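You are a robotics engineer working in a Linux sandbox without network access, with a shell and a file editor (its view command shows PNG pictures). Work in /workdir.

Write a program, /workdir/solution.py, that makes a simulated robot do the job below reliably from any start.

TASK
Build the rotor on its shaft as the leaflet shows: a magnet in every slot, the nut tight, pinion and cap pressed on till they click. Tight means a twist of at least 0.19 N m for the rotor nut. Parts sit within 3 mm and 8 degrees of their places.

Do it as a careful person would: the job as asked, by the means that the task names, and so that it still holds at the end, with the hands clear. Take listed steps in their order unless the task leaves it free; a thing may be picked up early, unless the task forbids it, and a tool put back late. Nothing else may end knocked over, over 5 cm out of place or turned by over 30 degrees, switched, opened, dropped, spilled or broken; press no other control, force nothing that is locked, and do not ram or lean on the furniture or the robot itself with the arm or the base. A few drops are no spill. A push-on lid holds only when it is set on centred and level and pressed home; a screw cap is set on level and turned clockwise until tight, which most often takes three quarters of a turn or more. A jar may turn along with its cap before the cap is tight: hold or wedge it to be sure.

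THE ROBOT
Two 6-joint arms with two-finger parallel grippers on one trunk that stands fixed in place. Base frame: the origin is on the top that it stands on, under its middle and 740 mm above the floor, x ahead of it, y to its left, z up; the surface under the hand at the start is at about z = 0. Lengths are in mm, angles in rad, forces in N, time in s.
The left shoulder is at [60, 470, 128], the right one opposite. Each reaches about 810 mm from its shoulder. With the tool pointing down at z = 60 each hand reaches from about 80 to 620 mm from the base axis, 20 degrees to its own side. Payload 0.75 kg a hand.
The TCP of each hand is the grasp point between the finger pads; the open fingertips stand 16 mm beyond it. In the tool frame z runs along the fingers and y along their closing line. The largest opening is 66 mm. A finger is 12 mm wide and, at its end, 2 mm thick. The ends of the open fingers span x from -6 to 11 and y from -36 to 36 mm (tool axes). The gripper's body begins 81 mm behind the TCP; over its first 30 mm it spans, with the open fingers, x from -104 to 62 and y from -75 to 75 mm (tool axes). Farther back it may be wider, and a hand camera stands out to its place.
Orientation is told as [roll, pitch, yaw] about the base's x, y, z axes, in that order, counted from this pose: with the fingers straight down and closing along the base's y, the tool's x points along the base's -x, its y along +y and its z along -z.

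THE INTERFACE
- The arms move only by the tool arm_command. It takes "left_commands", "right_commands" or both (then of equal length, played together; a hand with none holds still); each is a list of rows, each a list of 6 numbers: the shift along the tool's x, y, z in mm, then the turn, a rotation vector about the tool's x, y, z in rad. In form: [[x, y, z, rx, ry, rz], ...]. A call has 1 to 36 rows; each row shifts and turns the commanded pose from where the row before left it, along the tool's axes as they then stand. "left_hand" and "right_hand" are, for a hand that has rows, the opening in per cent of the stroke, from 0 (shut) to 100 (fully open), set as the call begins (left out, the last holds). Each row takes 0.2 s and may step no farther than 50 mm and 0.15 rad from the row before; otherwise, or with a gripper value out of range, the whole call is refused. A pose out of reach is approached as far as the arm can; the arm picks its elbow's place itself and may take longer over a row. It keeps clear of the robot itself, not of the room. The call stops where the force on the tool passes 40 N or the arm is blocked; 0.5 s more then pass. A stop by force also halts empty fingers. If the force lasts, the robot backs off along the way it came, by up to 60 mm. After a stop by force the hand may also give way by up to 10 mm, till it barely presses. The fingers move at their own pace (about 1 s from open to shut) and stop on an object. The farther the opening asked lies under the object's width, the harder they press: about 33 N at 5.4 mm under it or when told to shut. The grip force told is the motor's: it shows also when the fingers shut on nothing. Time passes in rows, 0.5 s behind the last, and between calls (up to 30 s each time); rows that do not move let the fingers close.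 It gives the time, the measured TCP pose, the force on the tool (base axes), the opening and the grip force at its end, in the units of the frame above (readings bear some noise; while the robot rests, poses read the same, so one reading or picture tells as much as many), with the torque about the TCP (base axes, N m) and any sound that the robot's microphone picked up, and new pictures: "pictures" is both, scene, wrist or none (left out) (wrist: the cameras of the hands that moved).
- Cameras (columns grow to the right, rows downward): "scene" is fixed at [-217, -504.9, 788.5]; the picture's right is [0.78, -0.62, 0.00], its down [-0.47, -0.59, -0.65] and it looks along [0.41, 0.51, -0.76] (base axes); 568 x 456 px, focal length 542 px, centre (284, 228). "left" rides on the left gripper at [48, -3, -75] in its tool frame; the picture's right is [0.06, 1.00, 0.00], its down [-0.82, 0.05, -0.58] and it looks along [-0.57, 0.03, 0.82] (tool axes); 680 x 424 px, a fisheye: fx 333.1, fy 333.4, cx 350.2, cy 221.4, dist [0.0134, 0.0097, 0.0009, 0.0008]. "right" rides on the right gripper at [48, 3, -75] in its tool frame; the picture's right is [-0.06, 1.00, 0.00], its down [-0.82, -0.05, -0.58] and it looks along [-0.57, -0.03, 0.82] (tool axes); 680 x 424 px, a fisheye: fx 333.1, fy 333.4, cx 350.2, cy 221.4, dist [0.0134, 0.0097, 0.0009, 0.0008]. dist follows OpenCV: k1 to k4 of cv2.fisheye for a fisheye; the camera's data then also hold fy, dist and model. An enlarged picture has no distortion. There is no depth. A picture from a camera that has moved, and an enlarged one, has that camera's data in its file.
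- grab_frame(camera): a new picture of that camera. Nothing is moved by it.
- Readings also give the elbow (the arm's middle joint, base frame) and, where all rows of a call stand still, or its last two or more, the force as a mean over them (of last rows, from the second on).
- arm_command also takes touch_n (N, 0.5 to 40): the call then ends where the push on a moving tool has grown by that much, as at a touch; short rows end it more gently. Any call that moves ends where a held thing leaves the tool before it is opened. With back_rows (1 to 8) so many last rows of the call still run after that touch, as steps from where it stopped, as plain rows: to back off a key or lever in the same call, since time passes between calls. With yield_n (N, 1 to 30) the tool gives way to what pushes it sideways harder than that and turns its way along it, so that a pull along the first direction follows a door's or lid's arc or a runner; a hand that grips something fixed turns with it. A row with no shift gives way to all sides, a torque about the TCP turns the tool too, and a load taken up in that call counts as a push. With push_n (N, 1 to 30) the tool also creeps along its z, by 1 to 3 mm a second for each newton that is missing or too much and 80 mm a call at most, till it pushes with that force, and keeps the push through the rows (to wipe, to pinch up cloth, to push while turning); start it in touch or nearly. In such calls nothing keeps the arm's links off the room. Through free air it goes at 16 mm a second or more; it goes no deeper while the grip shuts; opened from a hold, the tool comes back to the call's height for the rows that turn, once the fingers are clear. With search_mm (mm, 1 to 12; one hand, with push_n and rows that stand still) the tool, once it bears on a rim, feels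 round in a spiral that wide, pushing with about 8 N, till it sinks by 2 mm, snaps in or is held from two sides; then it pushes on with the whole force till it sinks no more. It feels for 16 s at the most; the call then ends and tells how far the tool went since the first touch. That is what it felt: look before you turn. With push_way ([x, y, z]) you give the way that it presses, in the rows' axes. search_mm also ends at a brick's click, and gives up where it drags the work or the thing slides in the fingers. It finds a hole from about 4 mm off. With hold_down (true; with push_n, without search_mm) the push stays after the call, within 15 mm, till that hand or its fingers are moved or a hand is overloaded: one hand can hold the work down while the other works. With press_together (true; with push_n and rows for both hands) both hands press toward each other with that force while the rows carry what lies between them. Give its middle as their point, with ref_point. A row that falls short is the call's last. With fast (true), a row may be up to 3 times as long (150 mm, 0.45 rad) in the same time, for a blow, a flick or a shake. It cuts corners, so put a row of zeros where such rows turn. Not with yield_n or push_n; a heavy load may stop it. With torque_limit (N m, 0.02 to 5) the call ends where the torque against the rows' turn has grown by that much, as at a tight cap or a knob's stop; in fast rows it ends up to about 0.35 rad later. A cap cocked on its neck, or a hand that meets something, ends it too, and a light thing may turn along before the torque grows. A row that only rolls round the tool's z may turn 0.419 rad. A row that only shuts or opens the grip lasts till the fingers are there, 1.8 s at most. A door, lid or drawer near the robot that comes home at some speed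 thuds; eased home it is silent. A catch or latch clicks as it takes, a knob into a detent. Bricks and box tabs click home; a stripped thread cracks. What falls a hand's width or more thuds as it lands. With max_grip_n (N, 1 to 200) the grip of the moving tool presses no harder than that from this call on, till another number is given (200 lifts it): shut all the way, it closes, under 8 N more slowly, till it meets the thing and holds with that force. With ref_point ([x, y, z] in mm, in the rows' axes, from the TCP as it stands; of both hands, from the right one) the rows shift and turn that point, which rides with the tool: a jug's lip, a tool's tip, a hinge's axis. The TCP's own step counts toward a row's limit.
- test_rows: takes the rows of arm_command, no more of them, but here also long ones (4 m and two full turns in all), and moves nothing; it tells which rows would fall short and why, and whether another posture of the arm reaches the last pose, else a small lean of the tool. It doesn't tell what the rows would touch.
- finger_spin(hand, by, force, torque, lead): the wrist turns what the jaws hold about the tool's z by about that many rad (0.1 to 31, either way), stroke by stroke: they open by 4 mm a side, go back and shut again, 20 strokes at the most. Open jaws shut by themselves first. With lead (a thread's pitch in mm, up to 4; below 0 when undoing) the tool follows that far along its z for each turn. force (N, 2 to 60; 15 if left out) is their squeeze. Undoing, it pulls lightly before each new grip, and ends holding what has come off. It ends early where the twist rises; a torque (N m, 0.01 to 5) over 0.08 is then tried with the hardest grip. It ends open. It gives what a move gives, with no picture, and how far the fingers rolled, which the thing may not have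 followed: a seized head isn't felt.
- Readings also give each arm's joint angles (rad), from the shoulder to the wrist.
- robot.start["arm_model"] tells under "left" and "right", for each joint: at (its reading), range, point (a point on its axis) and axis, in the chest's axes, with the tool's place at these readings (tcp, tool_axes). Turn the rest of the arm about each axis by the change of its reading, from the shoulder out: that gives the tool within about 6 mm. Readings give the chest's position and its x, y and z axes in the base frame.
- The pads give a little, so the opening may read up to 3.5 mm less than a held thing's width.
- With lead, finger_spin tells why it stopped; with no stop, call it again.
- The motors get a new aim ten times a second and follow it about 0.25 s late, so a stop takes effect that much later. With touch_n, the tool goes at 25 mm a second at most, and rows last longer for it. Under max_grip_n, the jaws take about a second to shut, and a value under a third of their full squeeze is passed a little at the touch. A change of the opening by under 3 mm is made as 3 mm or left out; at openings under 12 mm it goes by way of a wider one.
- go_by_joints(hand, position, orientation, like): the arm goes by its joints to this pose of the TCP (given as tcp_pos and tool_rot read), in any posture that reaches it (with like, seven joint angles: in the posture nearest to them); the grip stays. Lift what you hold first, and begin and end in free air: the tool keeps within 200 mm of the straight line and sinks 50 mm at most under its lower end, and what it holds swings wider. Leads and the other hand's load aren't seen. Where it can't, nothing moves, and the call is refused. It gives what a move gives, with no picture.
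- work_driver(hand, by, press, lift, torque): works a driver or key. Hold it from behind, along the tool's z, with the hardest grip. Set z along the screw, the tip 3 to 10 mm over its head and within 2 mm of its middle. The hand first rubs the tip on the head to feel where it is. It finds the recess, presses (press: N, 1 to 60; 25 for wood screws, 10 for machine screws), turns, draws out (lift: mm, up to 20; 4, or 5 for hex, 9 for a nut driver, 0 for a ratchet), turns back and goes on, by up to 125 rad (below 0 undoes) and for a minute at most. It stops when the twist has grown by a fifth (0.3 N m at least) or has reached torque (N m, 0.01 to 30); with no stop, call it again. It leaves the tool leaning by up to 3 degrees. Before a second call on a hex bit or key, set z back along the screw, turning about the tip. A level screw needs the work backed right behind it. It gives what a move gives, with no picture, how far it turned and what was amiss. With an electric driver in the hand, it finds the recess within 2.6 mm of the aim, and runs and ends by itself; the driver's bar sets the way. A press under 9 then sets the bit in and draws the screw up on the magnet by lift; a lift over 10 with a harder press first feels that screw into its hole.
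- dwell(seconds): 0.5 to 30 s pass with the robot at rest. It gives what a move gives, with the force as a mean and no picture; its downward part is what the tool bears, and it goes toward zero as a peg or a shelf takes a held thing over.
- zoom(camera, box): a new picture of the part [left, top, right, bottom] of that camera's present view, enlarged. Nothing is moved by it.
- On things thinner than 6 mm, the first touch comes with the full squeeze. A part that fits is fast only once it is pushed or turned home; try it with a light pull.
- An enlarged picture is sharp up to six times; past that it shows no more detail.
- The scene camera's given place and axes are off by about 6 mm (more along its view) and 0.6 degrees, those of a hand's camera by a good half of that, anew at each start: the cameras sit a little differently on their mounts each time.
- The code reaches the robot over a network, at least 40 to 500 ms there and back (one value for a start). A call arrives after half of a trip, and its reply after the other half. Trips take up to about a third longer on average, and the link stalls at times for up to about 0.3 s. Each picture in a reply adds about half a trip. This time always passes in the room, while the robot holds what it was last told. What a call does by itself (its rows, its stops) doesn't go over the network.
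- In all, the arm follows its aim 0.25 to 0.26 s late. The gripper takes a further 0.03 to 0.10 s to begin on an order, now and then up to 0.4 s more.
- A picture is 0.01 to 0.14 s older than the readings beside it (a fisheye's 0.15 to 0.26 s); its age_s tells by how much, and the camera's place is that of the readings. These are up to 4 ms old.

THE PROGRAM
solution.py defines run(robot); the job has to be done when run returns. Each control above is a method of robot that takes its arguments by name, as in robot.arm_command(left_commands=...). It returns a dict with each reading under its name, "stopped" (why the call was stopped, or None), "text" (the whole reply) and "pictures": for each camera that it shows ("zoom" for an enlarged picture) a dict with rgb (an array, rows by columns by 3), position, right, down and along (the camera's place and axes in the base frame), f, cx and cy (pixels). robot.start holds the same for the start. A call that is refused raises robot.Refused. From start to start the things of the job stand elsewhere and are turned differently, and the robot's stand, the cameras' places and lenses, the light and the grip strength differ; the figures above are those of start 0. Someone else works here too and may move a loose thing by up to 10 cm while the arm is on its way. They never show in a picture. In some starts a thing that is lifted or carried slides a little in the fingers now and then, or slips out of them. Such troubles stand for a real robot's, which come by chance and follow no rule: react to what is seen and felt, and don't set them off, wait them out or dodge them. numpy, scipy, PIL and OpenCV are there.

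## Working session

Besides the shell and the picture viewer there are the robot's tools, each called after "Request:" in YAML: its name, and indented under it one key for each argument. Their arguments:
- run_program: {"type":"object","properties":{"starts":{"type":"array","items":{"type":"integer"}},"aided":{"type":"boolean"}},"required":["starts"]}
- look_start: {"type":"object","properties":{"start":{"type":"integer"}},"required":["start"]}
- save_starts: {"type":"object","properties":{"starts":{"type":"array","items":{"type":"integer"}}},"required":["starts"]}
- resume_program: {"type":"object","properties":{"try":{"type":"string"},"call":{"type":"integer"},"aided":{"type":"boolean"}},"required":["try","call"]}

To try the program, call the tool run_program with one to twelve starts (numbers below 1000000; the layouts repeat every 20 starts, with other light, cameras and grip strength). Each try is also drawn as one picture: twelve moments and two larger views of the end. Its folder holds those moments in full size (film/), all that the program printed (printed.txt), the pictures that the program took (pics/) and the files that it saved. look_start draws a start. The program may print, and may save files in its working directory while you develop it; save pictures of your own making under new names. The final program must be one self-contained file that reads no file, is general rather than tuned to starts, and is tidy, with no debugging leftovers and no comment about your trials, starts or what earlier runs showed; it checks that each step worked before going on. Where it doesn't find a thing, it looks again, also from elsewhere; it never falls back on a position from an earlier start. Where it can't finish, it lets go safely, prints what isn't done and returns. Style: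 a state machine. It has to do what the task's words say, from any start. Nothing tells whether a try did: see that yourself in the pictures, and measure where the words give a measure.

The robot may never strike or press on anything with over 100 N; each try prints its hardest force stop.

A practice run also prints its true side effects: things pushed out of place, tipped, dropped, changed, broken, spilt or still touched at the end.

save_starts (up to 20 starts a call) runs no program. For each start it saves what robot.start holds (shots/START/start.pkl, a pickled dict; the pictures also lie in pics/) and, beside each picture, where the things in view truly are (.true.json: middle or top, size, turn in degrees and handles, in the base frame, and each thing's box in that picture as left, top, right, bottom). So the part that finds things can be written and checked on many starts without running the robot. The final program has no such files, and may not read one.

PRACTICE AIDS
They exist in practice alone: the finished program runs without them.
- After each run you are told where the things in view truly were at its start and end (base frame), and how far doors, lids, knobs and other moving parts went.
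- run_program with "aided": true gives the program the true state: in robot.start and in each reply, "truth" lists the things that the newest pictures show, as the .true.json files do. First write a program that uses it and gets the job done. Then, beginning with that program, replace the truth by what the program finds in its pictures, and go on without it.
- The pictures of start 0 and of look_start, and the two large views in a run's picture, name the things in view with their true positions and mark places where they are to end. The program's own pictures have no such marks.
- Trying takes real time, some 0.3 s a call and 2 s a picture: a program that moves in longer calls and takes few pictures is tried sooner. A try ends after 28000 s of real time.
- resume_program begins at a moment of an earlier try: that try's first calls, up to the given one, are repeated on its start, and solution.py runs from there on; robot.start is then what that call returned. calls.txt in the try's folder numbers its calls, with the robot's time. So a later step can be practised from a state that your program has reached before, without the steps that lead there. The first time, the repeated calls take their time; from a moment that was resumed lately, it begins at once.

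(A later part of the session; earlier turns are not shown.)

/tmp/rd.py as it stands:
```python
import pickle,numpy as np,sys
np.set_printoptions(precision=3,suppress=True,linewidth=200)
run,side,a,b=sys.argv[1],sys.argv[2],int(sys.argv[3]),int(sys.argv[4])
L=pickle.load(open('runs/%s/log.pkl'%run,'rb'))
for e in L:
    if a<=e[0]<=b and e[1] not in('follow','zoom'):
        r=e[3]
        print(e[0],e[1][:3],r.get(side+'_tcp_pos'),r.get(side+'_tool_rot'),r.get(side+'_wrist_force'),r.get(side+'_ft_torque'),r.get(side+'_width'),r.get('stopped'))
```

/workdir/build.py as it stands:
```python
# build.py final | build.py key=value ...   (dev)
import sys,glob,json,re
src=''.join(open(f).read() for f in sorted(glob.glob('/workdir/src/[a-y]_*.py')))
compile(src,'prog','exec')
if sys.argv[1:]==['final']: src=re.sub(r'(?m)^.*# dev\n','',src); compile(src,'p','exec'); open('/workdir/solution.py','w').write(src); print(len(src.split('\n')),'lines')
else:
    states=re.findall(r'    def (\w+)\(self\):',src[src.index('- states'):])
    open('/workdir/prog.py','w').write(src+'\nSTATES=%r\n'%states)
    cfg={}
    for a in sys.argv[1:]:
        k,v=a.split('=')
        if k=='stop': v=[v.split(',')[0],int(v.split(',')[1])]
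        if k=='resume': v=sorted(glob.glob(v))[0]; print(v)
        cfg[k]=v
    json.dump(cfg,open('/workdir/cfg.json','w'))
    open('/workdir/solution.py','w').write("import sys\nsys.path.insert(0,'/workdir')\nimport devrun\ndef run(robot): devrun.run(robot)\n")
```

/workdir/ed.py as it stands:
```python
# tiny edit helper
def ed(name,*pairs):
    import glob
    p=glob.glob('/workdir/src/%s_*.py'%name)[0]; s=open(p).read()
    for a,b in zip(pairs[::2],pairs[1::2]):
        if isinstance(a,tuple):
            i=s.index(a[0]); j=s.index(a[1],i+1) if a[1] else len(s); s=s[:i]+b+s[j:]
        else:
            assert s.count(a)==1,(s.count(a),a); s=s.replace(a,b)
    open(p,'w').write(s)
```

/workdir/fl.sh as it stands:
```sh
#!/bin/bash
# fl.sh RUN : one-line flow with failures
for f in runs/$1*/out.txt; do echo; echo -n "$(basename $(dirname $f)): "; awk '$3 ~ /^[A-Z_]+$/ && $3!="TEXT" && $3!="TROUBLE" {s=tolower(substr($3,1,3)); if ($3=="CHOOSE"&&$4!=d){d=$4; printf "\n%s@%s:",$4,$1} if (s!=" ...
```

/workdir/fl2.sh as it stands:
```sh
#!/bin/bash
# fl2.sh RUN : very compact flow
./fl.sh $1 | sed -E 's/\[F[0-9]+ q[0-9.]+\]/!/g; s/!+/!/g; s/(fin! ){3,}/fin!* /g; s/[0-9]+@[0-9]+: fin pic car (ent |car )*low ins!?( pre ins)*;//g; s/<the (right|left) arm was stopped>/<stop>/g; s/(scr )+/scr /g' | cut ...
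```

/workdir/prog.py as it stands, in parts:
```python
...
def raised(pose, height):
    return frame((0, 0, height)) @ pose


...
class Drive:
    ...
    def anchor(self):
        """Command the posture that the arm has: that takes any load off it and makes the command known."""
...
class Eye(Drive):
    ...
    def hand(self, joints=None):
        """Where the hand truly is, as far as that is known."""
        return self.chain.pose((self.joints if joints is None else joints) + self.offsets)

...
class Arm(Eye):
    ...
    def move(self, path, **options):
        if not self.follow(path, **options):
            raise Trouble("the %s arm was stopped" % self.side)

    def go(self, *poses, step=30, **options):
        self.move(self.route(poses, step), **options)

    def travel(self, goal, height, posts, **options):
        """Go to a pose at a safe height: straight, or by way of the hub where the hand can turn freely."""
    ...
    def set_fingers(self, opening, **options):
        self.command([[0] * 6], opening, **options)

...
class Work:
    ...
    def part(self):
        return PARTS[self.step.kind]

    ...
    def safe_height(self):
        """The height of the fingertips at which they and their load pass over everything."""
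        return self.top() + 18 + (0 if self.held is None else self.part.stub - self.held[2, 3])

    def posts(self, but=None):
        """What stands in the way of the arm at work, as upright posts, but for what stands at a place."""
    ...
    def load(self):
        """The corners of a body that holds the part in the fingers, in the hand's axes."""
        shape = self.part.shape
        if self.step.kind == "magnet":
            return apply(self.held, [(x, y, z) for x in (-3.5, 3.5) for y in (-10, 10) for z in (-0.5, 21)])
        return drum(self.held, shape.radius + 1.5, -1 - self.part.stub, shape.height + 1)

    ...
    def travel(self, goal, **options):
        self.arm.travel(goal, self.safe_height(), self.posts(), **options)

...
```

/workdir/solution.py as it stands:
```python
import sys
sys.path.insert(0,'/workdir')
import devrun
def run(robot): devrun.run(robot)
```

View /tmp/a.png

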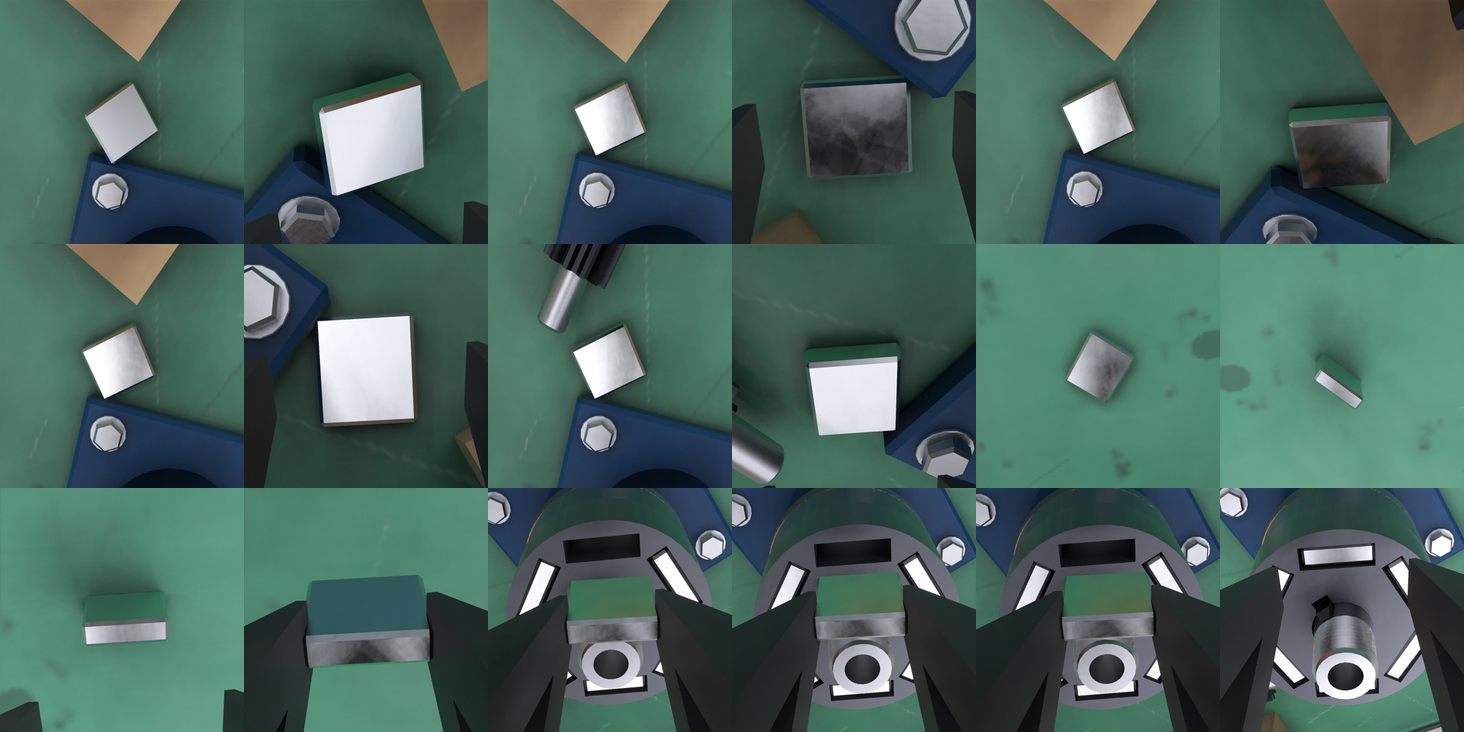

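```bash
cd /workdir && python3 /tmp/rd.py 056_start133 right 475 492 | cut -c1-120; python3 - <<'E'
import pickle
L=pickle.load(open('runs/056_start133/log.pkl','rb'))
import re
for e in L:
    if e[1]!='follow' and 'heard' in e[3].get('text',''): print(e[0],re.findall(r'heard.*',e[3]['text']))
E
```

```text
476 arm [231.6, -132.1, 43.5] [0.002, 0.471, -2.477] [-1.4, -4.2, -2.5] [0.16, -0.05, 0.11] 27.7 None
478 arm [237.5, -123.6, 25.2] [-0.011, 0.51, -2.47] [0.5, 2.3, 5.9] [0.2, -0.03, 0.18] 27.1 None
479 arm [236.8, -126.5, 21.6] [-0.009, 0.501, -2.478] [0.5, 3.1, 3.7] [-0.09, -0.01, -0.04] 13.2 None
480 go_ [236.8, -126.7, 21.4] [-0.009, 0.501, -2.482] [0.5, -1.0, -1.8] [-0.03, 0.0, -0.03] 13.2 None
481 arm [234.7, -126.7, 53.5] [-0.021, 0.503, -2.487] [-0.7, -3.5, -0.5] [0.07, 0.06, 0.0] 13.2 None
482 arm [233.8, -119.7, 148.8] [0.042, -0.005, 1.894] [3.1, 4.3, 2.2] [-0.2, 0.2, 0.01] 65.7 None
484 arm [235.4, -129.2, 47.2] [0.007, -0.473, 0.665] [-2.2, -4.6, -3.5] [0.19, -0.02, 0.1] 27.7 None
486 arm [236.0, -128.1, 19.7] [-0.004, -0.48, 0.665] [-2.9, -6.2, 5.1] [0.28, 0.13, 0.22] 27.1 None
487 arm [236.0, -128.1, 19.7] [-0.004, -0.48, 0.664] [-1.0, -2.3, 0.8] [-0.01, 0.04, 0.02] 17.2 None
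488 arm [236.1, -128.1, 19.7] [-0.004, -0.48, 0.664] [-1.1, -2.9, 1.7] [0.06, 0.02, -0.01] 16.8 None
489 arm [250.8, -266.7, 151.3] [0.122, -0.086, 1.709] [6.7, 6.5, 0.0] [0.08, -0.24, -0.03] 16.8 None
490 arm [264.2, -358.9, 41.5] [-0.009, -0.543, 2.44] [3.8, -0.2, -1.2] [-0.01, 0.15, 0.05] 16.8 None
491 arm [265.7, -358.0, 25.4] [-0.011, -0.541, 2.442] [3.9, 1.7, 3.5] [-0.02, 0.23, 0.11] 16.8 None
492 go_ [265.7, -358.1, 25.5] [-0.012, -0.541, 2.442] [-1.4, -1.1, 0.0] [0.03, 0.03, -0.03] 16.8 None
```

```bash
cd /workdir && grep -n "travel(" src/*.py | grep -v "opening=\|def " | grep "=" | cut -c1-150; python3 - <<'E'
from ed import ed
ed('g','''    def travel(self, goal, height, posts, **options):
        """Go to a pose at a safe height: straight, or by way of the hub where the hand can turn freely."""
        now = self.hand()
''','''    def travel(self, goal, height, posts, opening=None):
        """Go to a pose at a safe height: straight, or by way of the hub where the hand can turn freely.

        The fingers open only once they are up there.
        """
        if opening and opening > self.width + 5 and self.hand()[2, 3] < height - 15:
            self.go(raised(self.hand(), height - self.hand()[2, 3]), free=False)
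        now = self.hand()
''','self.move(path + down, **options)','self.move(path + down, opening=opening)')
ed('h','''    def travel(self, goal, **options):
        self.arm.travel(goal, self.safe_height(), self.posts(), **options)''','''    def travel(self, goal, opening=None):
        self.arm.travel(goal, self.safe_height(), self.posts(), opening)''')
ed('i','''        self.arm.go(raised(hand, -1), step=5, free=False)
        self.arm.set_fingers(self.part.width - 5)
        if not -3.5 < self.arm.width - self.part.width < 8:
            return False
        self.arm.set_fingers(0)
        return True
''','''        arm, width = self.arm, self.part.width
        arm.go(raised(hand, -1), step=5, free=False)
        if arm.hand()[2, 3] > hand[2, 3] + 2.5:  # a finger may stand on something beside the part
            arm.set_fingers(width + 5)
            arm.go(raised(hand, -1), step=5, free=False)
        arm.set_fingers(width - 5)
        if not -3.5 < arm.width - width < 8:
            return False
        arm.set_fingers(0)
        return True
''','''            arm.anchor()
            arm.go(raised(arm.hand(), 30), step=8, free=False)
            return "fetch"
''','''            arm.anchor()
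            return "fetch"
''')
E
python3 build.py stop=choose,15 resume='runs/052_start133/ck/0447_fetch*'
```

```text
runs/052_start133/ck/0447_fetch_14.pkl
```

Request:
resume_program:
  try: "052_start133"
  call: 447

```text
start 133: the program ran to its end; ended at 1219 s after 116 calls; force stops 0; side effects: none; picture: runs/057_start133/film.png
truly, at the start (base frame, mm): brass end ring middle [99.0, 15.0, 4.0], turned -171.0 degrees; brass end ring middle [54.0, 104.0, 4.0], turned 154.0 degrees; slotted rotor core middle [199.0, 91.0, 10.0], turned 134.0 degrees; slotted rotor core middle [198.0, 213.0, 10.0], turned -169.0 degrees; rotor magnet middle [3.0, -152.0, 16.0], turned -65.0 degrees; rotor magnet middle [17.0, -185.0, 16.0], turned -65.0 degrees; rotor magnet middle [32.0, -218.0, 16.0], turned -65.0 degrees; rotor magnet middle [47.0, -250.0, 16.0], turned -65.0 degrees; rotor magnet middle [62.0, -283.0, 16.0], turned -65.0 degrees; rotor magnet middle [77.0, -316.0, 16.0], turned -65.0 degrees; rotor magnet middle [63.0, -125.0, 16.0], turned -65.0 degrees; rotor magnet middle [78.0, -157.0, 16.0], turned -65.0 degrees; rotor magnet middle [92.0, -190.0, 16.0], turned -65.0 degrees; rotor magnet middle [107.0, -223.0, 16.0], turned -65.0 degrees; rotor magnet middle [122.0, -256.0, 16.0], turned -65.0 degrees; rotor magnet middle [137.0, -288.0, 16.0], turned -65.0 degrees
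truly, at the end (base frame, mm): brass end ring middle [99.0, 15.0, 4.0], turned -171.0 degrees; brass end ring middle [200.0, -60.0, 50.0], turned -180.0 degrees; slotted rotor core middle [200.0, -60.0, 64.0], turned 179.0 degrees; slotted rotor core middle [200.0, -60.0, 84.0], turned 178.0 degrees; rotor magnet middle [182.0, -49.0, 84.0], turned 146.0 degrees; rotor magnet middle [200.0, -39.0, 84.0], turned -91.0 degrees; rotor magnet middle [218.0, -50.0, 84.0], turned 28.0 degrees; rotor magnet middle [217.0, -71.0, 84.0], turned -33.0 degrees; rotor magnet middle [200.0, -81.0, 84.0], turned -92.0 degrees; rotor magnet middle [181.0, -70.0, 84.0], turned -151.0 degrees; pinion bearing middle [300.0, 197.0, 5.0], turned -67.0 degrees; rotor nut middle [267.0, 12.0, 5.0], turned -93.0 degrees; sun pinion middle [252.0, -167.0, 30.0], turned -122.0 degrees; retaining cap middle [285.0, -255.0, 8.0], turned -57.0 degrees; rotor shaft middle [200.0, -60.0, 63.0], turned 180.0 degrees; pinion block middle [252.0, -167.0, 10.0], turned -115.0 degrees
Not done (the magnet is not on its seat): ring, nut, pinion, bearing, cap
```

```bash
cd /workdir && grep -v "FAIL\| see " runs/057_start133/out.txt | cut -c1-100 | tr '\n' ';' | sed -E 's/ +/ /g; s/14 magnet//g'; echo; python3 build.py stop=choose,9 resume='runs/052_start132/ck/0247_carry*'
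```

```text
 447 0.0 FETCH ; 454 948.9 FETCH ; 463 979.1 FETCH ; 473 1004.0 FETCH ; 484 1030.0 FETCH ; 494 1054.0 FETCH ; 504 1074.8 FETCH ; 518 1115.7 RIGHT ; 532 1161.2 RIGHT ; 535 1167.8 FIND ; 537 1174.0 PICK ; 541 1180.8 CARRY ; 543 1187.4 ENTER ; 559 1213.5 = miss [-0.38 -0.52]; 559 1213.5 = sunk 8.67; 559 1213.5 LOWER ; 561 1216.7 = short 10.011; 561 1216.7 INSPECT ; 563 1218.6 = check [-0.01 0.14 0.02 -0. 0. -0.03]; 563 1218.6 stop;
runs/052_start132/ck/0247_carry_8.pkl
```

Request:
resume_program:
  try: "052_start132"
  call: 247

```text
start 132: the program ran to its end; ended at 579 s after 25 calls; force stops 0; side effects: none; picture: runs/058_start132/film.png
truly, at the start (base frame, mm): brass end ring middle [25.0, 187.0, 4.0], turned -143.0 degrees; brass end ring middle [117.0, 228.0, 4.0], turned -173.0 degrees; slotted rotor core middle [202.0, 158.0, 10.0], turned 162.0 degrees; slotted rotor core middle [259.0, 329.0, 10.0], turned -168.0 degrees; rotor magnet middle [109.0, -117.0, 16.0], turned -117.0 degrees; rotor magnet middle [93.0, -150.0, 16.0], turned -117.0 degrees; rotor magnet middle [76.0, -182.0, 16.0], turned -117.0 degrees; rotor magnet middle [60.0, -214.0, 16.0], turned -117.0 degrees; rotor magnet middle [43.0, -246.0, 16.0], turned -117.0 degrees; rotor magnet middle [27.0, -278.0, 16.0], turned -117.0 degrees; rotor magnet middle [168.0, -148.0, 16.0], turned -117.0 degrees; rotor magnet middle [151.0, -180.0, 16.0], turned -117.0 degrees; rotor magnet middle [135.0, -212.0, 16.0], turned -117.0 degrees; rotor magnet middle [119.0, -244.0, 16.0], turned -117.0 degrees; rotor magnet middle [102.0, -276.0, 16.0], turned -117.0 degrees; rotor magnet middle [86.0, -308.0, 16.0], turned -117.0 degrees
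truly, at the end (base frame, mm): brass end ring middle [25.0, 187.0, 4.0], turned -143.0 degrees; brass end ring middle [201.0, 39.0, 50.0], turned 180.0 degrees; slotted rotor core middle [200.0, 39.0, 84.0], turned 180.0 degrees; slotted rotor core middle [200.0, 39.0, 64.0], turned -180.0 degrees; rotor magnet middle [183.0, 50.0, 64.0], turned 150.0 degrees; rotor magnet middle [219.0, 29.0, 64.0], turned -29.0 degrees; rotor magnet middle [201.0, 18.0, 64.0], turned -88.0 degrees; rotor magnet middle [182.0, 28.0, 64.0], turned -149.0 degrees; rotor magnet middle [168.0, -148.0, 16.0], turned -117.0 degrees; rotor magnet middle [151.0, -180.0, 16.0], turned -117.0 degrees; rotor magnet middle [135.0, -212.0, 16.0], turned -117.0 degrees; rotor magnet middle [118.0, -244.0, 16.0], turned -117.0 degrees; rotor magnet middle [102.0, -276.0, 16.0], turned -117.0 degrees; rotor magnet middle [86.0, -308.0, 16.0], turned -117.0 degrees; pinion bearing middle [250.0, 231.0, 5.0], turned -108.0 degrees; rotor nut middle [302.0, 104.0, 5.0], turned -55.0 degrees
Not done (the core is not on its seat): magnet, magnet, magnet, magnet, magnet, magnet, ring, nut, pinion, bearing, cap
```

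```bash
cd /workdir && grep -v "FAIL\| see " runs/058_start132/out.txt | cut -c1-60 | tr '\n' ';' | sed -E 's/ +/ /g; s/8 core//g'; echo; awk 'length>120' src/*.py | wc -l; rm -rf /tmp/src_059; cp -r src /tmp/src_059; python3 build.py "drop=[0,1,8,15]/[2,3,4,5,6,7,9,10,11,12,13,14]"; df -h /workdir | tail -1
```

```text
 247 0.0 CARRY ; 247 0.0 SHIFT ; 253 538.8 RIGHT ; 255 543.5 FIND ; 257 548.4 PICK ; 262 558.3 CARRY ; 264 564.4 ENTER ; 267 570.4 = miss [0.04 0.32]; 267 570.4 = sunk 10.706; 267 570.4 LOWER ; 270 576.0 = short 1.837; 270 576.0 INSPECT ; 272 578.3 = check [-0.14 0.16 -0.19 0. 0. -0. ]; 272 578.3 stop;
0
/dev/vda        252G   26G   56G  32% /
```

Request:
run_program:
  starts: [136,137,138,139,140,141,142,143,144,145,146,147]

```text
start 136: the program ran to its end; ended at 1392 s after 624 calls; force stops 1, the hardest at 40 N; side effects: none; picture: runs/059_start136/film.png
truly, at the start (base frame, mm): brass end ring middle [85.0, 108.0, 4.0], turned 163.0 degrees; brass end ring middle [48.0, 324.0, 4.0], turned -175.0 degrees; slotted rotor core middle [212.0, 179.0, 10.0], turned 176.0 degrees; slotted rotor core middle [179.0, 289.0, 10.0], turned -178.0 degrees; rotor magnet middle [80.0, -89.0, 16.0], turned -86.0 degrees; rotor magnet middle [83.0, -125.0, 16.0], turned -86.0 degrees; rotor magnet middle [85.0, -161.0, 16.0], turned -86.0 degrees; rotor magnet middle [87.0, -197.0, 16.0], turned -86.0 degrees; rotor magnet middle [90.0, -233.0, 16.0], turned -86.0 degrees; rotor magnet middle [92.0, -268.0, 16.0], turned -86.0 degrees; rotor magnet middle [146.0, -84.0, 16.0], turned -86.0 degrees; rotor magnet middle [149.0, -120.0, 16.0], turned -86.0 degrees; rotor magnet middle [151.0, -156.0, 16.0], turned -86.0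 degrees; rotor magnet middle [153.0, -192.0, 16.0], turned -86.0 degrees; rotor magnet middle [156.0, -228.0, 16.0], turned -86.0 degrees; rotor magnet middle [158.0, -264.0, 16.0], turned -86.0 degrees
truly, at the end (base frame, mm): brass end ring middle [200.0, 40.0, 50.0], turned 178.0 degrees; brass end ring middle [200.0, 40.0, 98.0], turned 177.0 degrees; slotted rotor core middle [200.0, 40.0, 84.0], turned 179.0 degrees; slotted rotor core middle [200.0, 40.0, 64.0], turned 177.0 degrees; rotor magnet middle [183.0, 51.0, 64.0], turned 147.0 degrees; rotor magnet middle [201.0, 61.0, 64.0], turned 87.0 degrees; rotor magnet middle [219.0, 50.0, 64.0], turned 27.0 degrees; rotor magnet middle [218.0, 29.0, 64.0], turned -34.0 degrees; rotor magnet middle [200.0, 20.0, 64.0], turned -92.0 degrees; rotor magnet middle [182.0, 31.0, 64.0], turned -152.0 degrees; rotor magnet middle [201.0, 61.0, 84.0], turned -91.0 degrees; rotor magnet middle [219.0, 51.0, 84.0], turned 29.0 degrees; rotor magnet middle [218.0, 30.0, 84.0], turned -30.0 degrees; rotor magnet middle [200.0, 19.0, 84.0], turned -91.0 degrees; rotor magnet middle [182.0, 30.0, 84.0], turned -151.0 degrees; rotor magnet middle [182.0, 51.0, 84.0], turned -31.0 degrees
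The nut is tightened with 0.42 N m.
The pinion is pressed on; its click was heard.
The cap is pressed on; its click was heard.

start 137: the program ran to its end; ended at 1543 s after 721 calls; force stops 0; side effects: none; picture: runs/059_start137/film.png
truly, at the start (base frame, mm): brass end ring middle [55.0, 182.0, 4.0], turned -155.0 degrees; brass end ring middle [54.0, 292.0, 4.0], turned 140.0 degrees; slotted rotor core middle [84.0, 75.0, 10.0], turned -160.0 degrees; slotted rotor core middle [162.0, 301.0, 10.0], turned -139.0 degrees; rotor magnet middle [2.0, -100.0, 16.0], turned -80.0 degrees; rotor magnet middle [8.0, -136.0, 16.0], turned -80.0 degrees; rotor magnet middle [15.0, -171.0, 16.0], turned -80.0 degrees; rotor magnet middle [21.0, -207.0, 16.0], turned -80.0 degrees; rotor magnet middle [28.0, -242.0, 16.0], turned -80.0 degrees; rotor magnet middle [34.0, -277.0, 16.0], turned -80.0 degrees; rotor magnet middle [67.0, -89.0, 16.0], turned -80.0 degrees; rotor magnet middle [73.0, -124.0, 16.0], turned -80.0 degrees; rotor magnet middle [80.0, -159.0, 16.0], turned -80.0 degrees; rotor magnet middle [86.0, -195.0, 16.0], turned -80.0 degrees; rotor magnet middle [93.0, -230.0, 16.0], turned -80.0 degrees; rotor magnet middle [99.0, -266.0, 16.0], turned -80.0 degrees
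truly, at the end (base frame, mm): brass end ring middle [200.0, 40.0, 50.0], turned 180.0 degrees; brass end ring middle [200.0, 40.0, 98.0], turned 178.0 degrees; slotted rotor core middle [200.0, 40.0, 84.0], turned 178.0 degrees; slotted rotor core middle [200.0, 40.0, 64.0], turned 177.0 degrees; rotor magnet middle [182.0, 51.0, 84.0], turned -32.0 degrees; rotor magnet middle [202.0, 61.0, 64.0], turned -93.0 degrees; rotor magnet middle [219.0, 50.0, 64.0], turned 26.0 degrees; rotor magnet middle [218.0, 29.0, 64.0], turned -33.0 degrees; rotor magnet middle [182.0, 30.0, 64.0], turned -153.0 degrees; rotor magnet middle [201.0, 61.0, 84.0], turned -92.0 degrees; rotor magnet middle [218.0, 50.0, 84.0], turned -152.0 degrees; rotor magnet middle [218.0, 29.0, 84.0], turned -32.0 degrees; rotor magnet middle [200.0, 19.0, 84.0], turned -92.0 degrees; rotor magnet middle [182.0, 30.0, 84.0], turned -152.0 degrees; rotor magnet middle [183.0, 52.0, 64.0], turned 147.0 degrees; pinion bearing middle [200.0, 40.0, 133.0], turned -37.0 degrees
The nut is tightened with 0.37 N m.
The pinion is pressed on; its click was heard.
The cap is pressed on; its click was heard.

start 138: the program ran to its end; ended at 1590 s after 742 calls; force stops 1, the hardest at 40 N; side effects: none; picture: runs/059_start138/film.png
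truly, at the start (base frame, mm): brass end ring middle [19.0, 150.0, 4.0], turned -175.0 degrees; brass end ring middle [61.0, 257.0, 4.0], turned 164.0 degrees; slotted rotor core middle [91.0, 41.0, 10.0], turned -175.0 degrees; slotted rotor core middle [162.0, 170.0, 10.0], turned -154.0 degrees; rotor magnet middle [27.0, -124.0, 16.0], turned -59.0 degrees; rotor magnet middle [45.0, -155.0, 16.0], turned -59.0 degrees; rotor magnet middle [64.0, -186.0, 16.0], turned -59.0 degrees; rotor magnet middle [83.0, -217.0, 16.0], turned -59.0 degrees; rotor magnet middle [101.0, -247.0, 16.0], turned -59.0 degrees; rotor magnet middle [120.0, -278.0, 16.0], turned -59.0 degrees; rotor magnet middle [83.0, -90.0, 16.0], turned -59.0 degrees; rotor magnet middle [102.0, -121.0, 16.0], turned -59.0 degrees; rotor magnet middle [121.0, -152.0, 16.0], turned -59.0 degrees; rotor magnet middle [139.0, -183.0, 16.0], turned -59.0 degrees; rotor magnet middle [158.0, -213.0, 16.0], turned -59.0 degrees; rotor magnet middle [176.0, -244.0, 16.0], turned -59.0 degrees
truly, at the end (base frame, mm): brass end ring middle [200.0, -10.0, 98.0], turned 177.0 degrees; brass end ring middle [200.0, -10.0, 50.0], turned 178.0 degrees; slotted rotor core middle [200.0, -10.0, 64.0], turned 178.0 degrees; slotted rotor core middle [200.0, -10.0, 84.0], turned 178.0 degrees; pinion bearing middle [200.0, -10.0, 133.0], turned -85.0 degrees; rotor nut middle [200.0, -10.0, 107.0], turned -48.0 degrees; sun pinion middle [200.0, -10.0, 124.0], turned 120.0 degrees; retaining cap middle [200.0, -10.0, 145.0], turned -112.0 degrees; pinion block middle [279.0, -181.0, 10.0], turned -106.0 degrees; magnet comb middle [102.0, -184.0, 6.0], turned -59.0 degrees
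The nut is tightened with 0.38 N m.
The pinion is pressed on; its click was heard.
The cap is pressed on; its click was heard.

start 139: the program ran to its end; ended at 1439 s after 690 calls; force stops 0; side effects: none; picture: runs/059_start139/film.png
truly, at the start (base frame, mm): brass end ring middle [56.0, 102.0, 4.0], turned -166.0 degrees; brass end ring middle [91.0, 232.0, 4.0], turned 138.0 degrees; slotted rotor core middle [201.0, 166.0, 10.0], turned 148.0 degrees; slotted rotor core middle [200.0, 264.0, 10.0], turned -133.0 degrees; rotor magnet middle [121.0, -55.0, 16.0], turned -89.0 degrees; rotor magnet middle [121.0, -91.0, 16.0], turned -89.0 degrees; rotor magnet middle [122.0, -127.0, 16.0], turned -89.0 degrees; rotor magnet middle [123.0, -163.0, 16.0], turned -89.0 degrees; rotor magnet middle [124.0, -199.0, 16.0], turned -89.0 degrees; rotor magnet middle [125.0, -235.0, 16.0], turned -89.0 degrees; rotor magnet middle [187.0, -54.0, 16.0], turned -89.0 degrees; rotor magnet middle [187.0, -90.0, 16.0], turned -89.0 degrees; rotor magnet middle [188.0, -126.0, 16.0], turned -89.0 degrees; rotor magnet middle [189.0, -162.0, 16.0], turned -89.0 degrees; rotor magnet middle [190.0, -198.0, 16.0], turned -89.0 degrees; rotor magnet middle [191.0, -234.0, 16.0], turned -89.0 degrees
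truly, at the end (base frame, mm): brass end ring middle [200.0, 40.0, 50.0], turned 178.0 degrees; brass end ring middle [200.0, 40.0, 98.0], turned -180.0 degrees; slotted rotor core middle [200.0, 40.0, 64.0], turned 179.0 degrees; slotted rotor core middle [200.0, 40.0, 84.0], turned 177.0 degrees; rotor magnet middle [201.0, 61.0, 84.0], turned -92.0 degrees; rotor magnet middle [218.0, 49.0, 84.0], turned 26.0 degrees; rotor magnet middle [217.0, 28.0, 84.0], turned 147.0 degrees; rotor magnet middle [199.0, 19.0, 84.0], turned -93.0 degrees; rotor magnet middle [182.0, 51.0, 84.0], turned -31.0 degrees; rotor magnet middle [181.0, 30.0, 84.0], turned -151.0 degrees; pinion bearing middle [200.0, 40.0, 133.0], turned -174.0 degrees; rotor nut middle [200.0, 40.0, 107.0], turned 35.0 degrees; sun pinion middle [200.0, 40.0, 124.0], turned 30.0 degrees; retaining cap middle [200.0, 40.0, 145.0], turned -81.0 degrees; magnet comb middle [156.0, -144.0, 6.0], turned -89.0 degrees; rotor shaft middle [200.0, 40.0, 63.0], turned 179.0 degrees
The nut is tightened with 0.38 N m.
The pinion is pressed on; its click was heard.
The cap is pressed on; its click was heard.

start 140: the program ran to its end; ended at 1489 s after 705 calls; force stops 1, the hardest at 46 N; side effects: none; picture: runs/059_start140/film.png
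truly, at the start (base frame, mm): brass end ring middle [183.0, 150.0, 4.0], turned -164.0 degrees; brass end ring middle [61.0, 237.0, 4.0], turned 163.0 degrees; slotted rotor core middle [183.0, 59.0, 10.0], turned 154.0 degrees; slotted rotor core middle [212.0, 240.0, 10.0], turned -141.0 degrees; rotor magnet middle [44.0, -91.0, 16.0], turned -92.0 degrees; rotor magnet middle [43.0, -127.0, 16.0], turned -92.0 degrees; rotor magnet middle [42.0, -163.0, 16.0], turned -92.0 degrees; rotor magnet middle [41.0, -199.0, 16.0], turned -92.0 degrees; rotor magnet middle [40.0, -235.0, 16.0], turned -92.0 degrees; rotor magnet middle [38.0, -271.0, 16.0], turned -92.0 degrees; rotor magnet middle [110.0, -93.0, 16.0], turned -92.0 degrees; rotor magnet middle [109.0, -129.0, 16.0], turned -92.0 degrees; rotor magnet middle [108.0, -165.0, 16.0], turned -92.0 degrees; rotor magnet middle [107.0, -201.0, 16.0], turned -92.0 degrees; rotor magnet middle [106.0, -237.0, 16.0], turned -92.0 degrees; rotor magnet middle [104.0, -273.0, 16.0], turned -92.0 degrees
truly, at the end (base frame, mm): brass end ring middle [200.0, -60.0, 50.0], turned 178.0 degrees; brass end ring middle [200.0, -60.0, 98.0], turned 175.0 degrees; slotted rotor core middle [200.0, -60.0, 64.0], turned 179.0 degrees; slotted rotor core middle [200.0, -60.0, 84.0], turned 179.0 degrees; rotor magnet middle [200.0, -40.0, 64.0], turned 89.0 degrees; rotor magnet middle [218.0, -51.0, 64.0], turned 30.0 degrees; rotor magnet middle [218.0, -71.0, 64.0], turned -32.0 degrees; rotor magnet middle [182.0, -50.0, 84.0], turned 149.0 degrees; rotor magnet middle [181.0, -70.0, 64.0], turned -151.0 degrees; rotor magnet middle [200.0, -39.0, 84.0], turned 89.0 degrees; rotor magnet middle [218.0, -50.0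, 84.0], turned 30.0 degrees; rotor magnet middle [218.0, -71.0, 84.0], turned -31.0 degrees; rotor magnet middle [199.0, -81.0, 84.0], turned -91.0 degrees; rotor magnet middle [182.0, -71.0, 84.0], turned -150.0 degrees; rotor magnet middle [182.0, -50.0, 64.0], turned 149.0 degrees; pinion bearing middle [200.0, -60.0, 133.0], turned -64.0 degrees
The nut is tightened with 0.43 N m.
The pinion is pressed on; its click was heard.
The cap is pressed on; its click was heard.

start 141: the program ran to its end; ended at 1503 s after 768 calls; force stops 2, the hardest at 42 N; side effects: none; picture: runs/059_start141/film.png
truly, at the start (base frame, mm): brass end ring middle [40.0, 95.0, 4.0], turned -160.0 degrees; brass end ring middle [41.0, 322.0, 4.0], turned 154.0 degrees; slotted rotor core middle [153.0, 143.0, 10.0], turned -172.0 degrees; slotted rotor core middle [251.0, 319.0, 10.0], turned -179.0 degrees; rotor magnet middle [63.0, -90.0, 16.0], turned -81.0 degrees; rotor magnet middle [68.0, -126.0, 16.0], turned -81.0 degrees; rotor magnet middle [73.0, -161.0, 16.0], turned -81.0 degrees; rotor magnet middle [79.0, -197.0, 16.0], turned -81.0 degrees; rotor magnet middle [84.0, -233.0, 16.0], turned -81.0 degrees; rotor magnet middle [89.0, -268.0, 16.0], turned -81.0 degrees; rotor magnet middle [128.0, -80.0, 16.0], turned -81.0 degrees; rotor magnet middle [133.0, -116.0, 16.0], turned -81.0 degrees; rotor magnet middle [138.0, -152.0, 16.0], turned -81.0 degrees; rotor magnet middle [144.0, -187.0, 16.0], turned -81.0 degrees; rotor magnet middle [149.0, -223.0, 16.0], turned -81.0 degrees; rotor magnet middle [154.0, -259.0, 16.0], turned -81.0 degrees
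truly, at the end (base frame, mm): brass end ring middle [200.0, 40.0, 50.0], turned 178.0 degrees; brass end ring middle [200.0, 40.0, 98.0], turned 177.0 degrees; slotted rotor core middle [200.0, 40.0, 84.0], turned 177.0 degrees; slotted rotor core middle [200.0, 40.0, 64.0], turned 177.0 degrees; rotor magnet middle [182.0, 51.0, 84.0], turned -31.0 degrees; rotor magnet middle [201.0, 61.0, 84.0], turned 88.0 degrees; rotor magnet middle [218.0, 29.0, 84.0], turned -34.0 degrees; rotor magnet middle [199.0, 19.0, 84.0], turned 88.0 degrees; rotor magnet middle [219.0, 50.0, 84.0], turned -153.0 degrees; rotor magnet middle [181.0, 30.0, 84.0], turned -152.0 degrees; pinion bearing middle [200.0, 40.0, 133.0], turned 18.0 degrees; rotor nut middle [200.0, 40.0, 107.0], turned 94.0 degrees; sun pinion middle [200.0, 40.0, 124.0], turned 180.0 degrees; retaining cap middle [200.0, 40.0, 145.0], turned 154.0 degrees; magnet comb middle [109.0, -175.0, 6.0], turned -82.0 degrees; pinion block middle [274.0, -89.0, 10.0], turned -85.0 degrees
The nut is tightened with 0.43 N m.
The pinion is pressed on; its click was heard.
The cap is pressed on; its click was heard.

start 142: the program ran to its end; ended at 1138 s after 560 calls; force stops 0; side effects: none; picture: runs/059_start142/film.png
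truly, at the start (base frame, mm): brass end ring middle [16.0, 126.0, 4.0], turned -161.0 degrees; brass end ring middle [83.0, 298.0, 4.0], turned 138.0 degrees; slotted rotor core middle [178.0, 178.0, 10.0], turned 161.0 degrees; slotted rotor core middle [177.0, 312.0, 10.0], turned 176.0 degrees; rotor magnet middle [118.0, -85.0, 16.0], turned -103.0 degrees; rotor magnet middle [110.0, -120.0, 16.0], turned -103.0 degrees; rotor magnet middle [102.0, -155.0, 16.0], turned -103.0 degrees; rotor magnet middle [94.0, -190.0, 16.0], turned -103.0 degrees; rotor magnet middle [86.0, -225.0, 16.0], turned -103.0 degrees; rotor magnet middle [78.0, -261.0, 16.0], turned -103.0 degrees; rotor magnet middle [182.0, -100.0, 16.0], turned -103.0 degrees; rotor magnet middle [174.0, -135.0, 16.0], turned -103.0 degrees; rotor magnet middle [166.0, -170.0, 16.0], turned -103.0 degrees; rotor magnet middle [158.0, -205.0, 16.0], turned -103.0 degrees; rotor magnet middle [150.0, -240.0, 16.0], turned -103.0 degrees; rotor magnet middle [142.0, -275.0, 16.0], turned -103.0 degrees
truly, at the end (base frame, mm): brass end ring middle [200.0, 40.0, 50.0], turned 178.0 degrees; brass end ring middle [200.0, 40.0, 98.0], turned -180.0 degrees; slotted rotor core middle [200.0, 40.0, 64.0], turned 178.0 degrees; slotted rotor core middle [200.0, 40.0, 84.0], turned 178.0 degrees; rotor magnet middle [182.0, 51.0, 64.0], turned 148.0 degrees; rotor magnet middle [202.0, 61.0, 64.0], turned 88.0 degrees; rotor magnet middle [219.0, 50.0, 64.0], turned 28.0 degrees; rotor magnet middle [218.0, 29.0, 64.0], turned -32.0 degrees; rotor magnet middle [200.0, 19.0, 64.0], turned -92.0 degrees; rotor magnet middle [182.0, 30.0, 64.0], turned -152.0 degrees; rotor magnet middle [182.0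, 51.0, 84.0], turned 148.0 degrees; rotor magnet middle [201.0, 61.0, 84.0], turned 88.0 degrees; rotor magnet middle [219.0, 50.0, 84.0], turned 27.0 degrees; rotor magnet middle [217.0, 29.0, 84.0], turned -32.0 degrees; rotor magnet middle [199.0, 19.0, 84.0], turned -92.0 degrees; rotor magnet middle [182.0, 30.0, 84.0], turned -153.0 degrees
The nut is tightened with 0.44 N m.
The pinion is pressed on; its click was heard.
The cap is pressed on; its click was heard.

start 143: the program ran to its end; ended at 1537 s after 680 calls; force stops 0; side effects: none; picture: runs/059_start143/film.png
truly, at the start (base frame, mm): brass end ring middle [45.0, 106.0, 4.0], turned -130.0 degrees; brass end ring middle [18.0, 242.0, 4.0], turned 160.0 degrees; slotted rotor core middle [183.0, 148.0, 10.0], turned -176.0 degrees; slotted rotor core middle [201.0, 276.0, 10.0], turned -129.0 degrees; rotor magnet middle [23.0, -92.0, 16.0], turned -93.0 degrees; rotor magnet middle [21.0, -128.0, 16.0], turned -93.0 degrees; rotor magnet middle [19.0, -163.0, 16.0], turned -93.0 degrees; rotor magnet middle [17.0, -199.0, 16.0], turned -93.0 degrees; rotor magnet middle [15.0, -235.0, 16.0], turned -93.0 degrees; rotor magnet middle [13.0, -271.0, 16.0], turned -93.0 degrees; rotor magnet middle [89.0, -95.0, 16.0], turned -93.0 degrees; rotor magnet middle [87.0, -131.0, 16.0], turned -93.0 degrees; rotor magnet middle [85.0, -167.0, 16.0], turned -93.0 degrees; rotor magnet middle [83.0, -203.0, 16.0], turned -93.0 degrees; rotor magnet middle [81.0, -239.0, 16.0], turned -93.0 degrees; rotor magnet middle [79.0, -275.0, 16.0], turned -93.0 degrees
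truly, at the end (base frame, mm): brass end ring middle [200.0, 40.0, 50.0], turned 178.0 degrees; brass end ring middle [200.0, 40.0, 98.0], turned 177.0 degrees; slotted rotor core middle [200.0, 40.0, 84.0], turned 178.0 degrees; slotted rotor core middle [200.0, 40.0, 64.0], turned 176.0 degrees; rotor magnet middle [202.0, 61.0, 64.0], turned -93.0 degrees; rotor magnet middle [218.0, 48.0, 64.0], turned 26.0 degrees; rotor magnet middle [217.0, 28.0, 64.0], turned -34.0 degrees; rotor magnet middle [199.0, 19.0, 64.0], turned -93.0 degrees; rotor magnet middle [181.0, 31.0, 64.0], turned -153.0 degrees; rotor magnet middle [201.0, 61.0, 84.0], turned 87.0 degrees; rotor magnet middle [182.0, 50.0, 84.0], turned 148.0 degrees; rotor magnet middle [219.0, 50.0, 84.0], turned 28.0 degrees; rotor magnet middle [218.0, 29.0, 84.0], turned -32.0 degrees; rotor magnet middle [199.0, 19.0, 84.0], turned -92.0 degrees; rotor magnet middle [182.0, 30.0, 84.0], turned -152.0 degrees; pinion bearing middle [200.0, 40.0, 133.0], turned -50.0 degrees
The nut is tightened with 0.40 N m.
The pinion is pressed on; its click was heard.
The cap is pressed on; its click was heard.

start 144: the program ran to its end; ended at 829 s after 406 calls; force stops 0; side effects: none; picture: runs/059_start144/film.png
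truly, at the start (base frame, mm): brass end ring middle [99.0, 107.0, 4.0], turned -178.0 degrees; brass end ring middle [61.0, 265.0, 4.0], turned 163.0 degrees; slotted rotor core middle [198.0, 203.0, 10.0], turned -167.0 degrees; slotted rotor core middle [178.0, 294.0, 10.0], turned -173.0 degrees; rotor magnet middle [113.0, -47.0, 16.0], turned -97.0 degrees; rotor magnet middle [108.0, -83.0, 16.0], turned -97.0 degrees; rotor magnet middle [104.0, -119.0, 16.0], turned -97.0 degrees; rotor magnet middle [100.0, -154.0, 16.0], turned -97.0 degrees; rotor magnet middle [96.0, -190.0, 16.0], turned -97.0 degrees; rotor magnet middle [91.0, -226.0, 16.0], turned -97.0 degrees; rotor magnet middle [178.0, -55.0, 16.0], turned -97.0 degrees; rotor magnet middle [174.0, -91.0, 16.0], turned -97.0 degrees; rotor magnet middle [170.0, -126.0, 16.0], turned -97.0 degrees; rotor magnet middle [165.0, -162.0, 16.0], turned -97.0 degrees; rotor magnet middle [161.0, -198.0, 16.0], turned -97.0 degrees; rotor magnet middle [157.0, -234.0, 16.0], turned -97.0 degrees
truly, at the end (base frame, mm): brass end ring middle [200.0, 40.0, 50.0], turned 180.0 degrees; brass end ring middle [61.0, 265.0, 4.0], turned 163.0 degrees; slotted rotor core middle [201.0, 41.0, 64.0], turned -179.0 degrees; slotted rotor core middle [171.0, 16.0, 36.0], turned 133.0 degrees; rotor magnet middle [200.0, 61.0, 64.0], turned 91.0 degrees; rotor magnet middle [218.0, 51.0, 64.0], turned 30.0 degrees; rotor magnet middle [219.0, 31.0, 64.0], turned -29.0 degrees; rotor magnet middle [276.0, -18.0, 3.0], turned 13.0 degrees; rotor magnet middle [201.0, 19.0, 64.0], turned -89.0 degrees; rotor magnet middle [182.0, 30.0, 64.0], turned -148.0 degrees; rotor magnet middle [178.0, -55.0, 16.0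], turned -97.0 degrees; rotor magnet middle [174.0, -91.0, 16.0], turned -97.0 degrees; rotor magnet middle [170.0, -127.0, 16.0], turned -97.0 degrees; rotor magnet middle [165.0, -162.0, 16.0], turned -97.0 degrees; rotor magnet middle [161.0, -198.0, 16.0], turned -97.0 degrees; rotor magnet middle [182.0, 51.0, 64.0], turned -29.0 degrees
Not done (no core is to be found): core, magnet, magnet, magnet, magnet, magnet, magnet, ring, nut, pinion, bearing, cap

start 145: the program ran to its end; ended at 1680 s after 852 calls; force stops 0; side effects: none; picture: runs/059_start145/film.png
truly, at the start (base frame, mm): brass end ring middle [59.0, 198.0, 4.0], turned -136.0 degrees; brass end ring middle [75.0, 321.0, 4.0], turned 138.0 degrees; slotted rotor core middle [69.0, 96.0, 10.0], turned 167.0 degrees; slotted rotor core middle [186.0, 289.0, 10.0], turned -136.0 degrees; rotor magnet middle [93.0, -107.0, 16.0], turned -84.0 degrees; rotor magnet middle [97.0, -143.0, 16.0], turned -84.0 degrees; rotor magnet middle [101.0, -178.0, 16.0], turned -84.0 degrees; rotor magnet middle [105.0, -214.0, 16.0], turned -84.0 degrees; rotor magnet middle [109.0, -250.0, 16.0], turned -84.0 degrees; rotor magnet middle [113.0, -286.0, 16.0], turned -84.0 degrees; rotor magnet middle [158.0, -100.0, 16.0], turned -84.0 degrees; rotor magnet middle [162.0, -135.0, 16.0], turned -84.0 degrees; rotor magnet middle [166.0, -171.0, 16.0], turned -84.0 degrees; rotor magnet middle [170.0, -207.0, 16.0], turned -84.0 degrees; rotor magnet middle [174.0, -243.0, 16.0], turned -84.0 degrees; rotor magnet middle [178.0, -279.0, 16.0], turned -84.0 degrees
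truly, at the end (base frame, mm): brass end ring middle [200.0, 40.0, 98.0], turned 178.0 degrees; brass end ring middle [200.0, 40.0, 50.0], turned 178.0 degrees; slotted rotor core middle [200.0, 40.0, 84.0], turned 179.0 degrees; slotted rotor core middle [200.0, 40.0, 64.0], turned 178.0 degrees; rotor magnet middle [200.0, 61.0, 84.0], turned -91.0 degrees; rotor magnet middle [218.0, 51.0, 84.0], turned 29.0 degrees; rotor magnet middle [218.0, 29.0, 84.0], turned -31.0 degrees; rotor magnet middle [182.0, 51.0, 84.0], turned -31.0 degrees; rotor magnet middle [200.0, 19.0, 84.0], turned -91.0 degrees; rotor magnet middle [182.0, 30.0, 84.0], turned -149.0 degrees; pinion bearing middle [200.0, 40.0, 133.0], turned 54.0 degrees; rotor nut middle [200.0, 40.0, 107.0], turned 155.0 degrees; sun pinion middle [200.0, 40.0, 124.0], turned 60.0 degrees; retaining cap middle [200.0, 40.0, 145.0], turned -58.0 degrees; magnet comb middle [135.0, -193.0, 6.0], turned -84.0 degrees; rotor shaft middle [200.0, 40.0, 63.0], turned 178.0 degrees
The nut is tightened with 0.39 N m.
The pinion is pressed on; its click was heard.
The cap is pressed on; its click was heard.

start 146: the program ran to its end; ended at 1448 s after 703 calls; force stops 0; side effects: none; picture: runs/059_start146/film.png
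truly, at the start (base frame, mm): brass end ring middle [58.0, 150.0, 4.0], turned -149.0 degrees; brass end ring middle [63.0, 311.0, 4.0], turned 140.0 degrees; slotted rotor core middle [103.0, 63.0, 10.0], turned 168.0 degrees; slotted rotor core middle [193.0, 181.0, 10.0], turned -135.0 degrees; rotor magnet middle [23.0, -97.0, 16.0], turned -86.0 degrees; rotor magnet middle [26.0, -133.0, 16.0], turned -86.0 degrees; rotor magnet middle [28.0, -169.0, 16.0], turned -86.0 degrees; rotor magnet middle [30.0, -205.0, 16.0], turned -86.0 degrees; rotor magnet middle [33.0, -241.0, 16.0], turned -86.0 degrees; rotor magnet middle [35.0, -277.0, 16.0], turned -86.0 degrees; rotor magnet middle [89.0, -93.0, 16.0], turned -86.0 degrees; rotor magnet middle [91.0, -129.0, 16.0], turned -86.0 degrees; rotor magnet middle [94.0, -165.0, 16.0], turned -86.0 degrees; rotor magnet middle [96.0, -201.0, 16.0], turned -86.0 degrees; rotor magnet middle [99.0, -237.0, 16.0], turned -86.0 degrees; rotor magnet middle [101.0, -273.0, 16.0], turned -86.0 degrees
truly, at the end (base frame, mm): brass end ring middle [200.0, 40.0, 98.0], turned 177.0 degrees; brass end ring middle [200.0, 40.0, 50.0], turned 178.0 degrees; slotted rotor core middle [200.0, 40.0, 84.0], turned 179.0 degrees; slotted rotor core middle [200.0, 40.0, 64.0], turned 178.0 degrees; rotor magnet middle [201.0, 61.0, 64.0], turned -91.0 degrees; rotor magnet middle [219.0, 51.0, 64.0], turned -151.0 degrees; rotor magnet middle [218.0, 29.0, 64.0], turned -32.0 degrees; rotor magnet middle [182.0, 51.0, 84.0], turned -31.0 degrees; rotor magnet middle [182.0, 30.0, 64.0], turned -152.0 degrees; rotor magnet middle [201.0, 62.0, 84.0], turned 89.0 degrees; rotor magnet middle [219.0, 51.0, 84.0], turned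 29.0 degrees; rotor magnet middle [219.0, 30.0, 84.0], turned -31.0 degrees; rotor magnet middle [200.0, 19.0, 84.0], turned -90.0 degrees; rotor magnet middle [182.0, 31.0, 84.0], turned -152.0 degrees; rotor magnet middle [183.0, 51.0, 64.0], turned 149.0 degrees; pinion bearing middle [200.0, 40.0, 133.0], turned -13.0 degrees
The nut is tightened with 0.37 N m.
The pinion is pressed on; its click was heard.
The cap is pressed on; its click was heard.

start 147: the program ran to its end; ended at 1481 s after 683 calls; force stops 0; side effects: none; picture: runs/059_start147/film.png
truly, at the start (base frame, mm): brass end ring middle [22.0, 117.0, 4.0], turned -172.0 degrees; brass end ring middle [33.0, 268.0, 4.0], turned 166.0 degrees; slotted rotor core middle [150.0, 156.0, 10.0], turned -173.0 degrees; slotted rotor core middle [176.0, 288.0, 10.0], turned -165.0 degrees; rotor magnet middle [21.0, -125.0, 16.0], turned -79.0 degrees; rotor magnet middle [28.0, -161.0, 16.0], turned -79.0 degrees; rotor magnet middle [35.0, -196.0, 16.0], turned -79.0 degrees; rotor magnet middle [41.0, -231.0, 16.0], turned -79.0 degrees; rotor magnet middle [48.0, -267.0, 16.0], turned -79.0 degrees; rotor magnet middle [55.0, -302.0, 16.0], turned -79.0 degrees; rotor magnet middle [86.0, -113.0, 16.0], turned -79.0 degrees; rotor magnet middle [93.0, -148.0, 16.0], turned -79.0 degrees; rotor magnet middle [99.0, -184.0, 16.0], turned -79.0 degrees; rotor magnet middle [106.0, -219.0, 16.0], turned -79.0 degrees; rotor magnet middle [113.0, -254.0, 16.0], turned -79.0 degrees; rotor magnet middle [120.0, -290.0, 16.0], turned -79.0 degrees
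truly, at the end (base frame, mm): brass end ring middle [150.0, -10.0, 50.0], turned 178.0 degrees; brass end ring middle [150.0, -10.0, 98.0], turned -180.0 degrees; slotted rotor core middle [150.0, -10.0, 64.0], turned 180.0 degrees; slotted rotor core middle [150.0, -10.0, 84.0], turned 178.0 degrees; pinion bearing middle [150.0, -10.0, 133.0], turned -21.0 degrees; rotor nut middle [150.0, -10.0, 107.0], turned 95.0 degrees; sun pinion middle [150.0, -10.0, 124.0], turned 31.0 degrees; retaining cap middle [150.0, -10.0, 145.0], turned -151.0 degrees; magnet comb middle [70.0, -208.0, 6.0], turned -79.0 degrees; pinion block middle [208.0, -115.0, 10.0], turned -111.0 degrees; leaflet middle [414.0, -99.0, 133.0], turned -108.0 degrees; rotor shaft middle [150.0, -10.0, 63.0], turned 179.0 degrees
The nut is tightened with 0.39 N m.
The pinion is pressed on; its click was heard.
The cap is pressed on; its click was heard.
```

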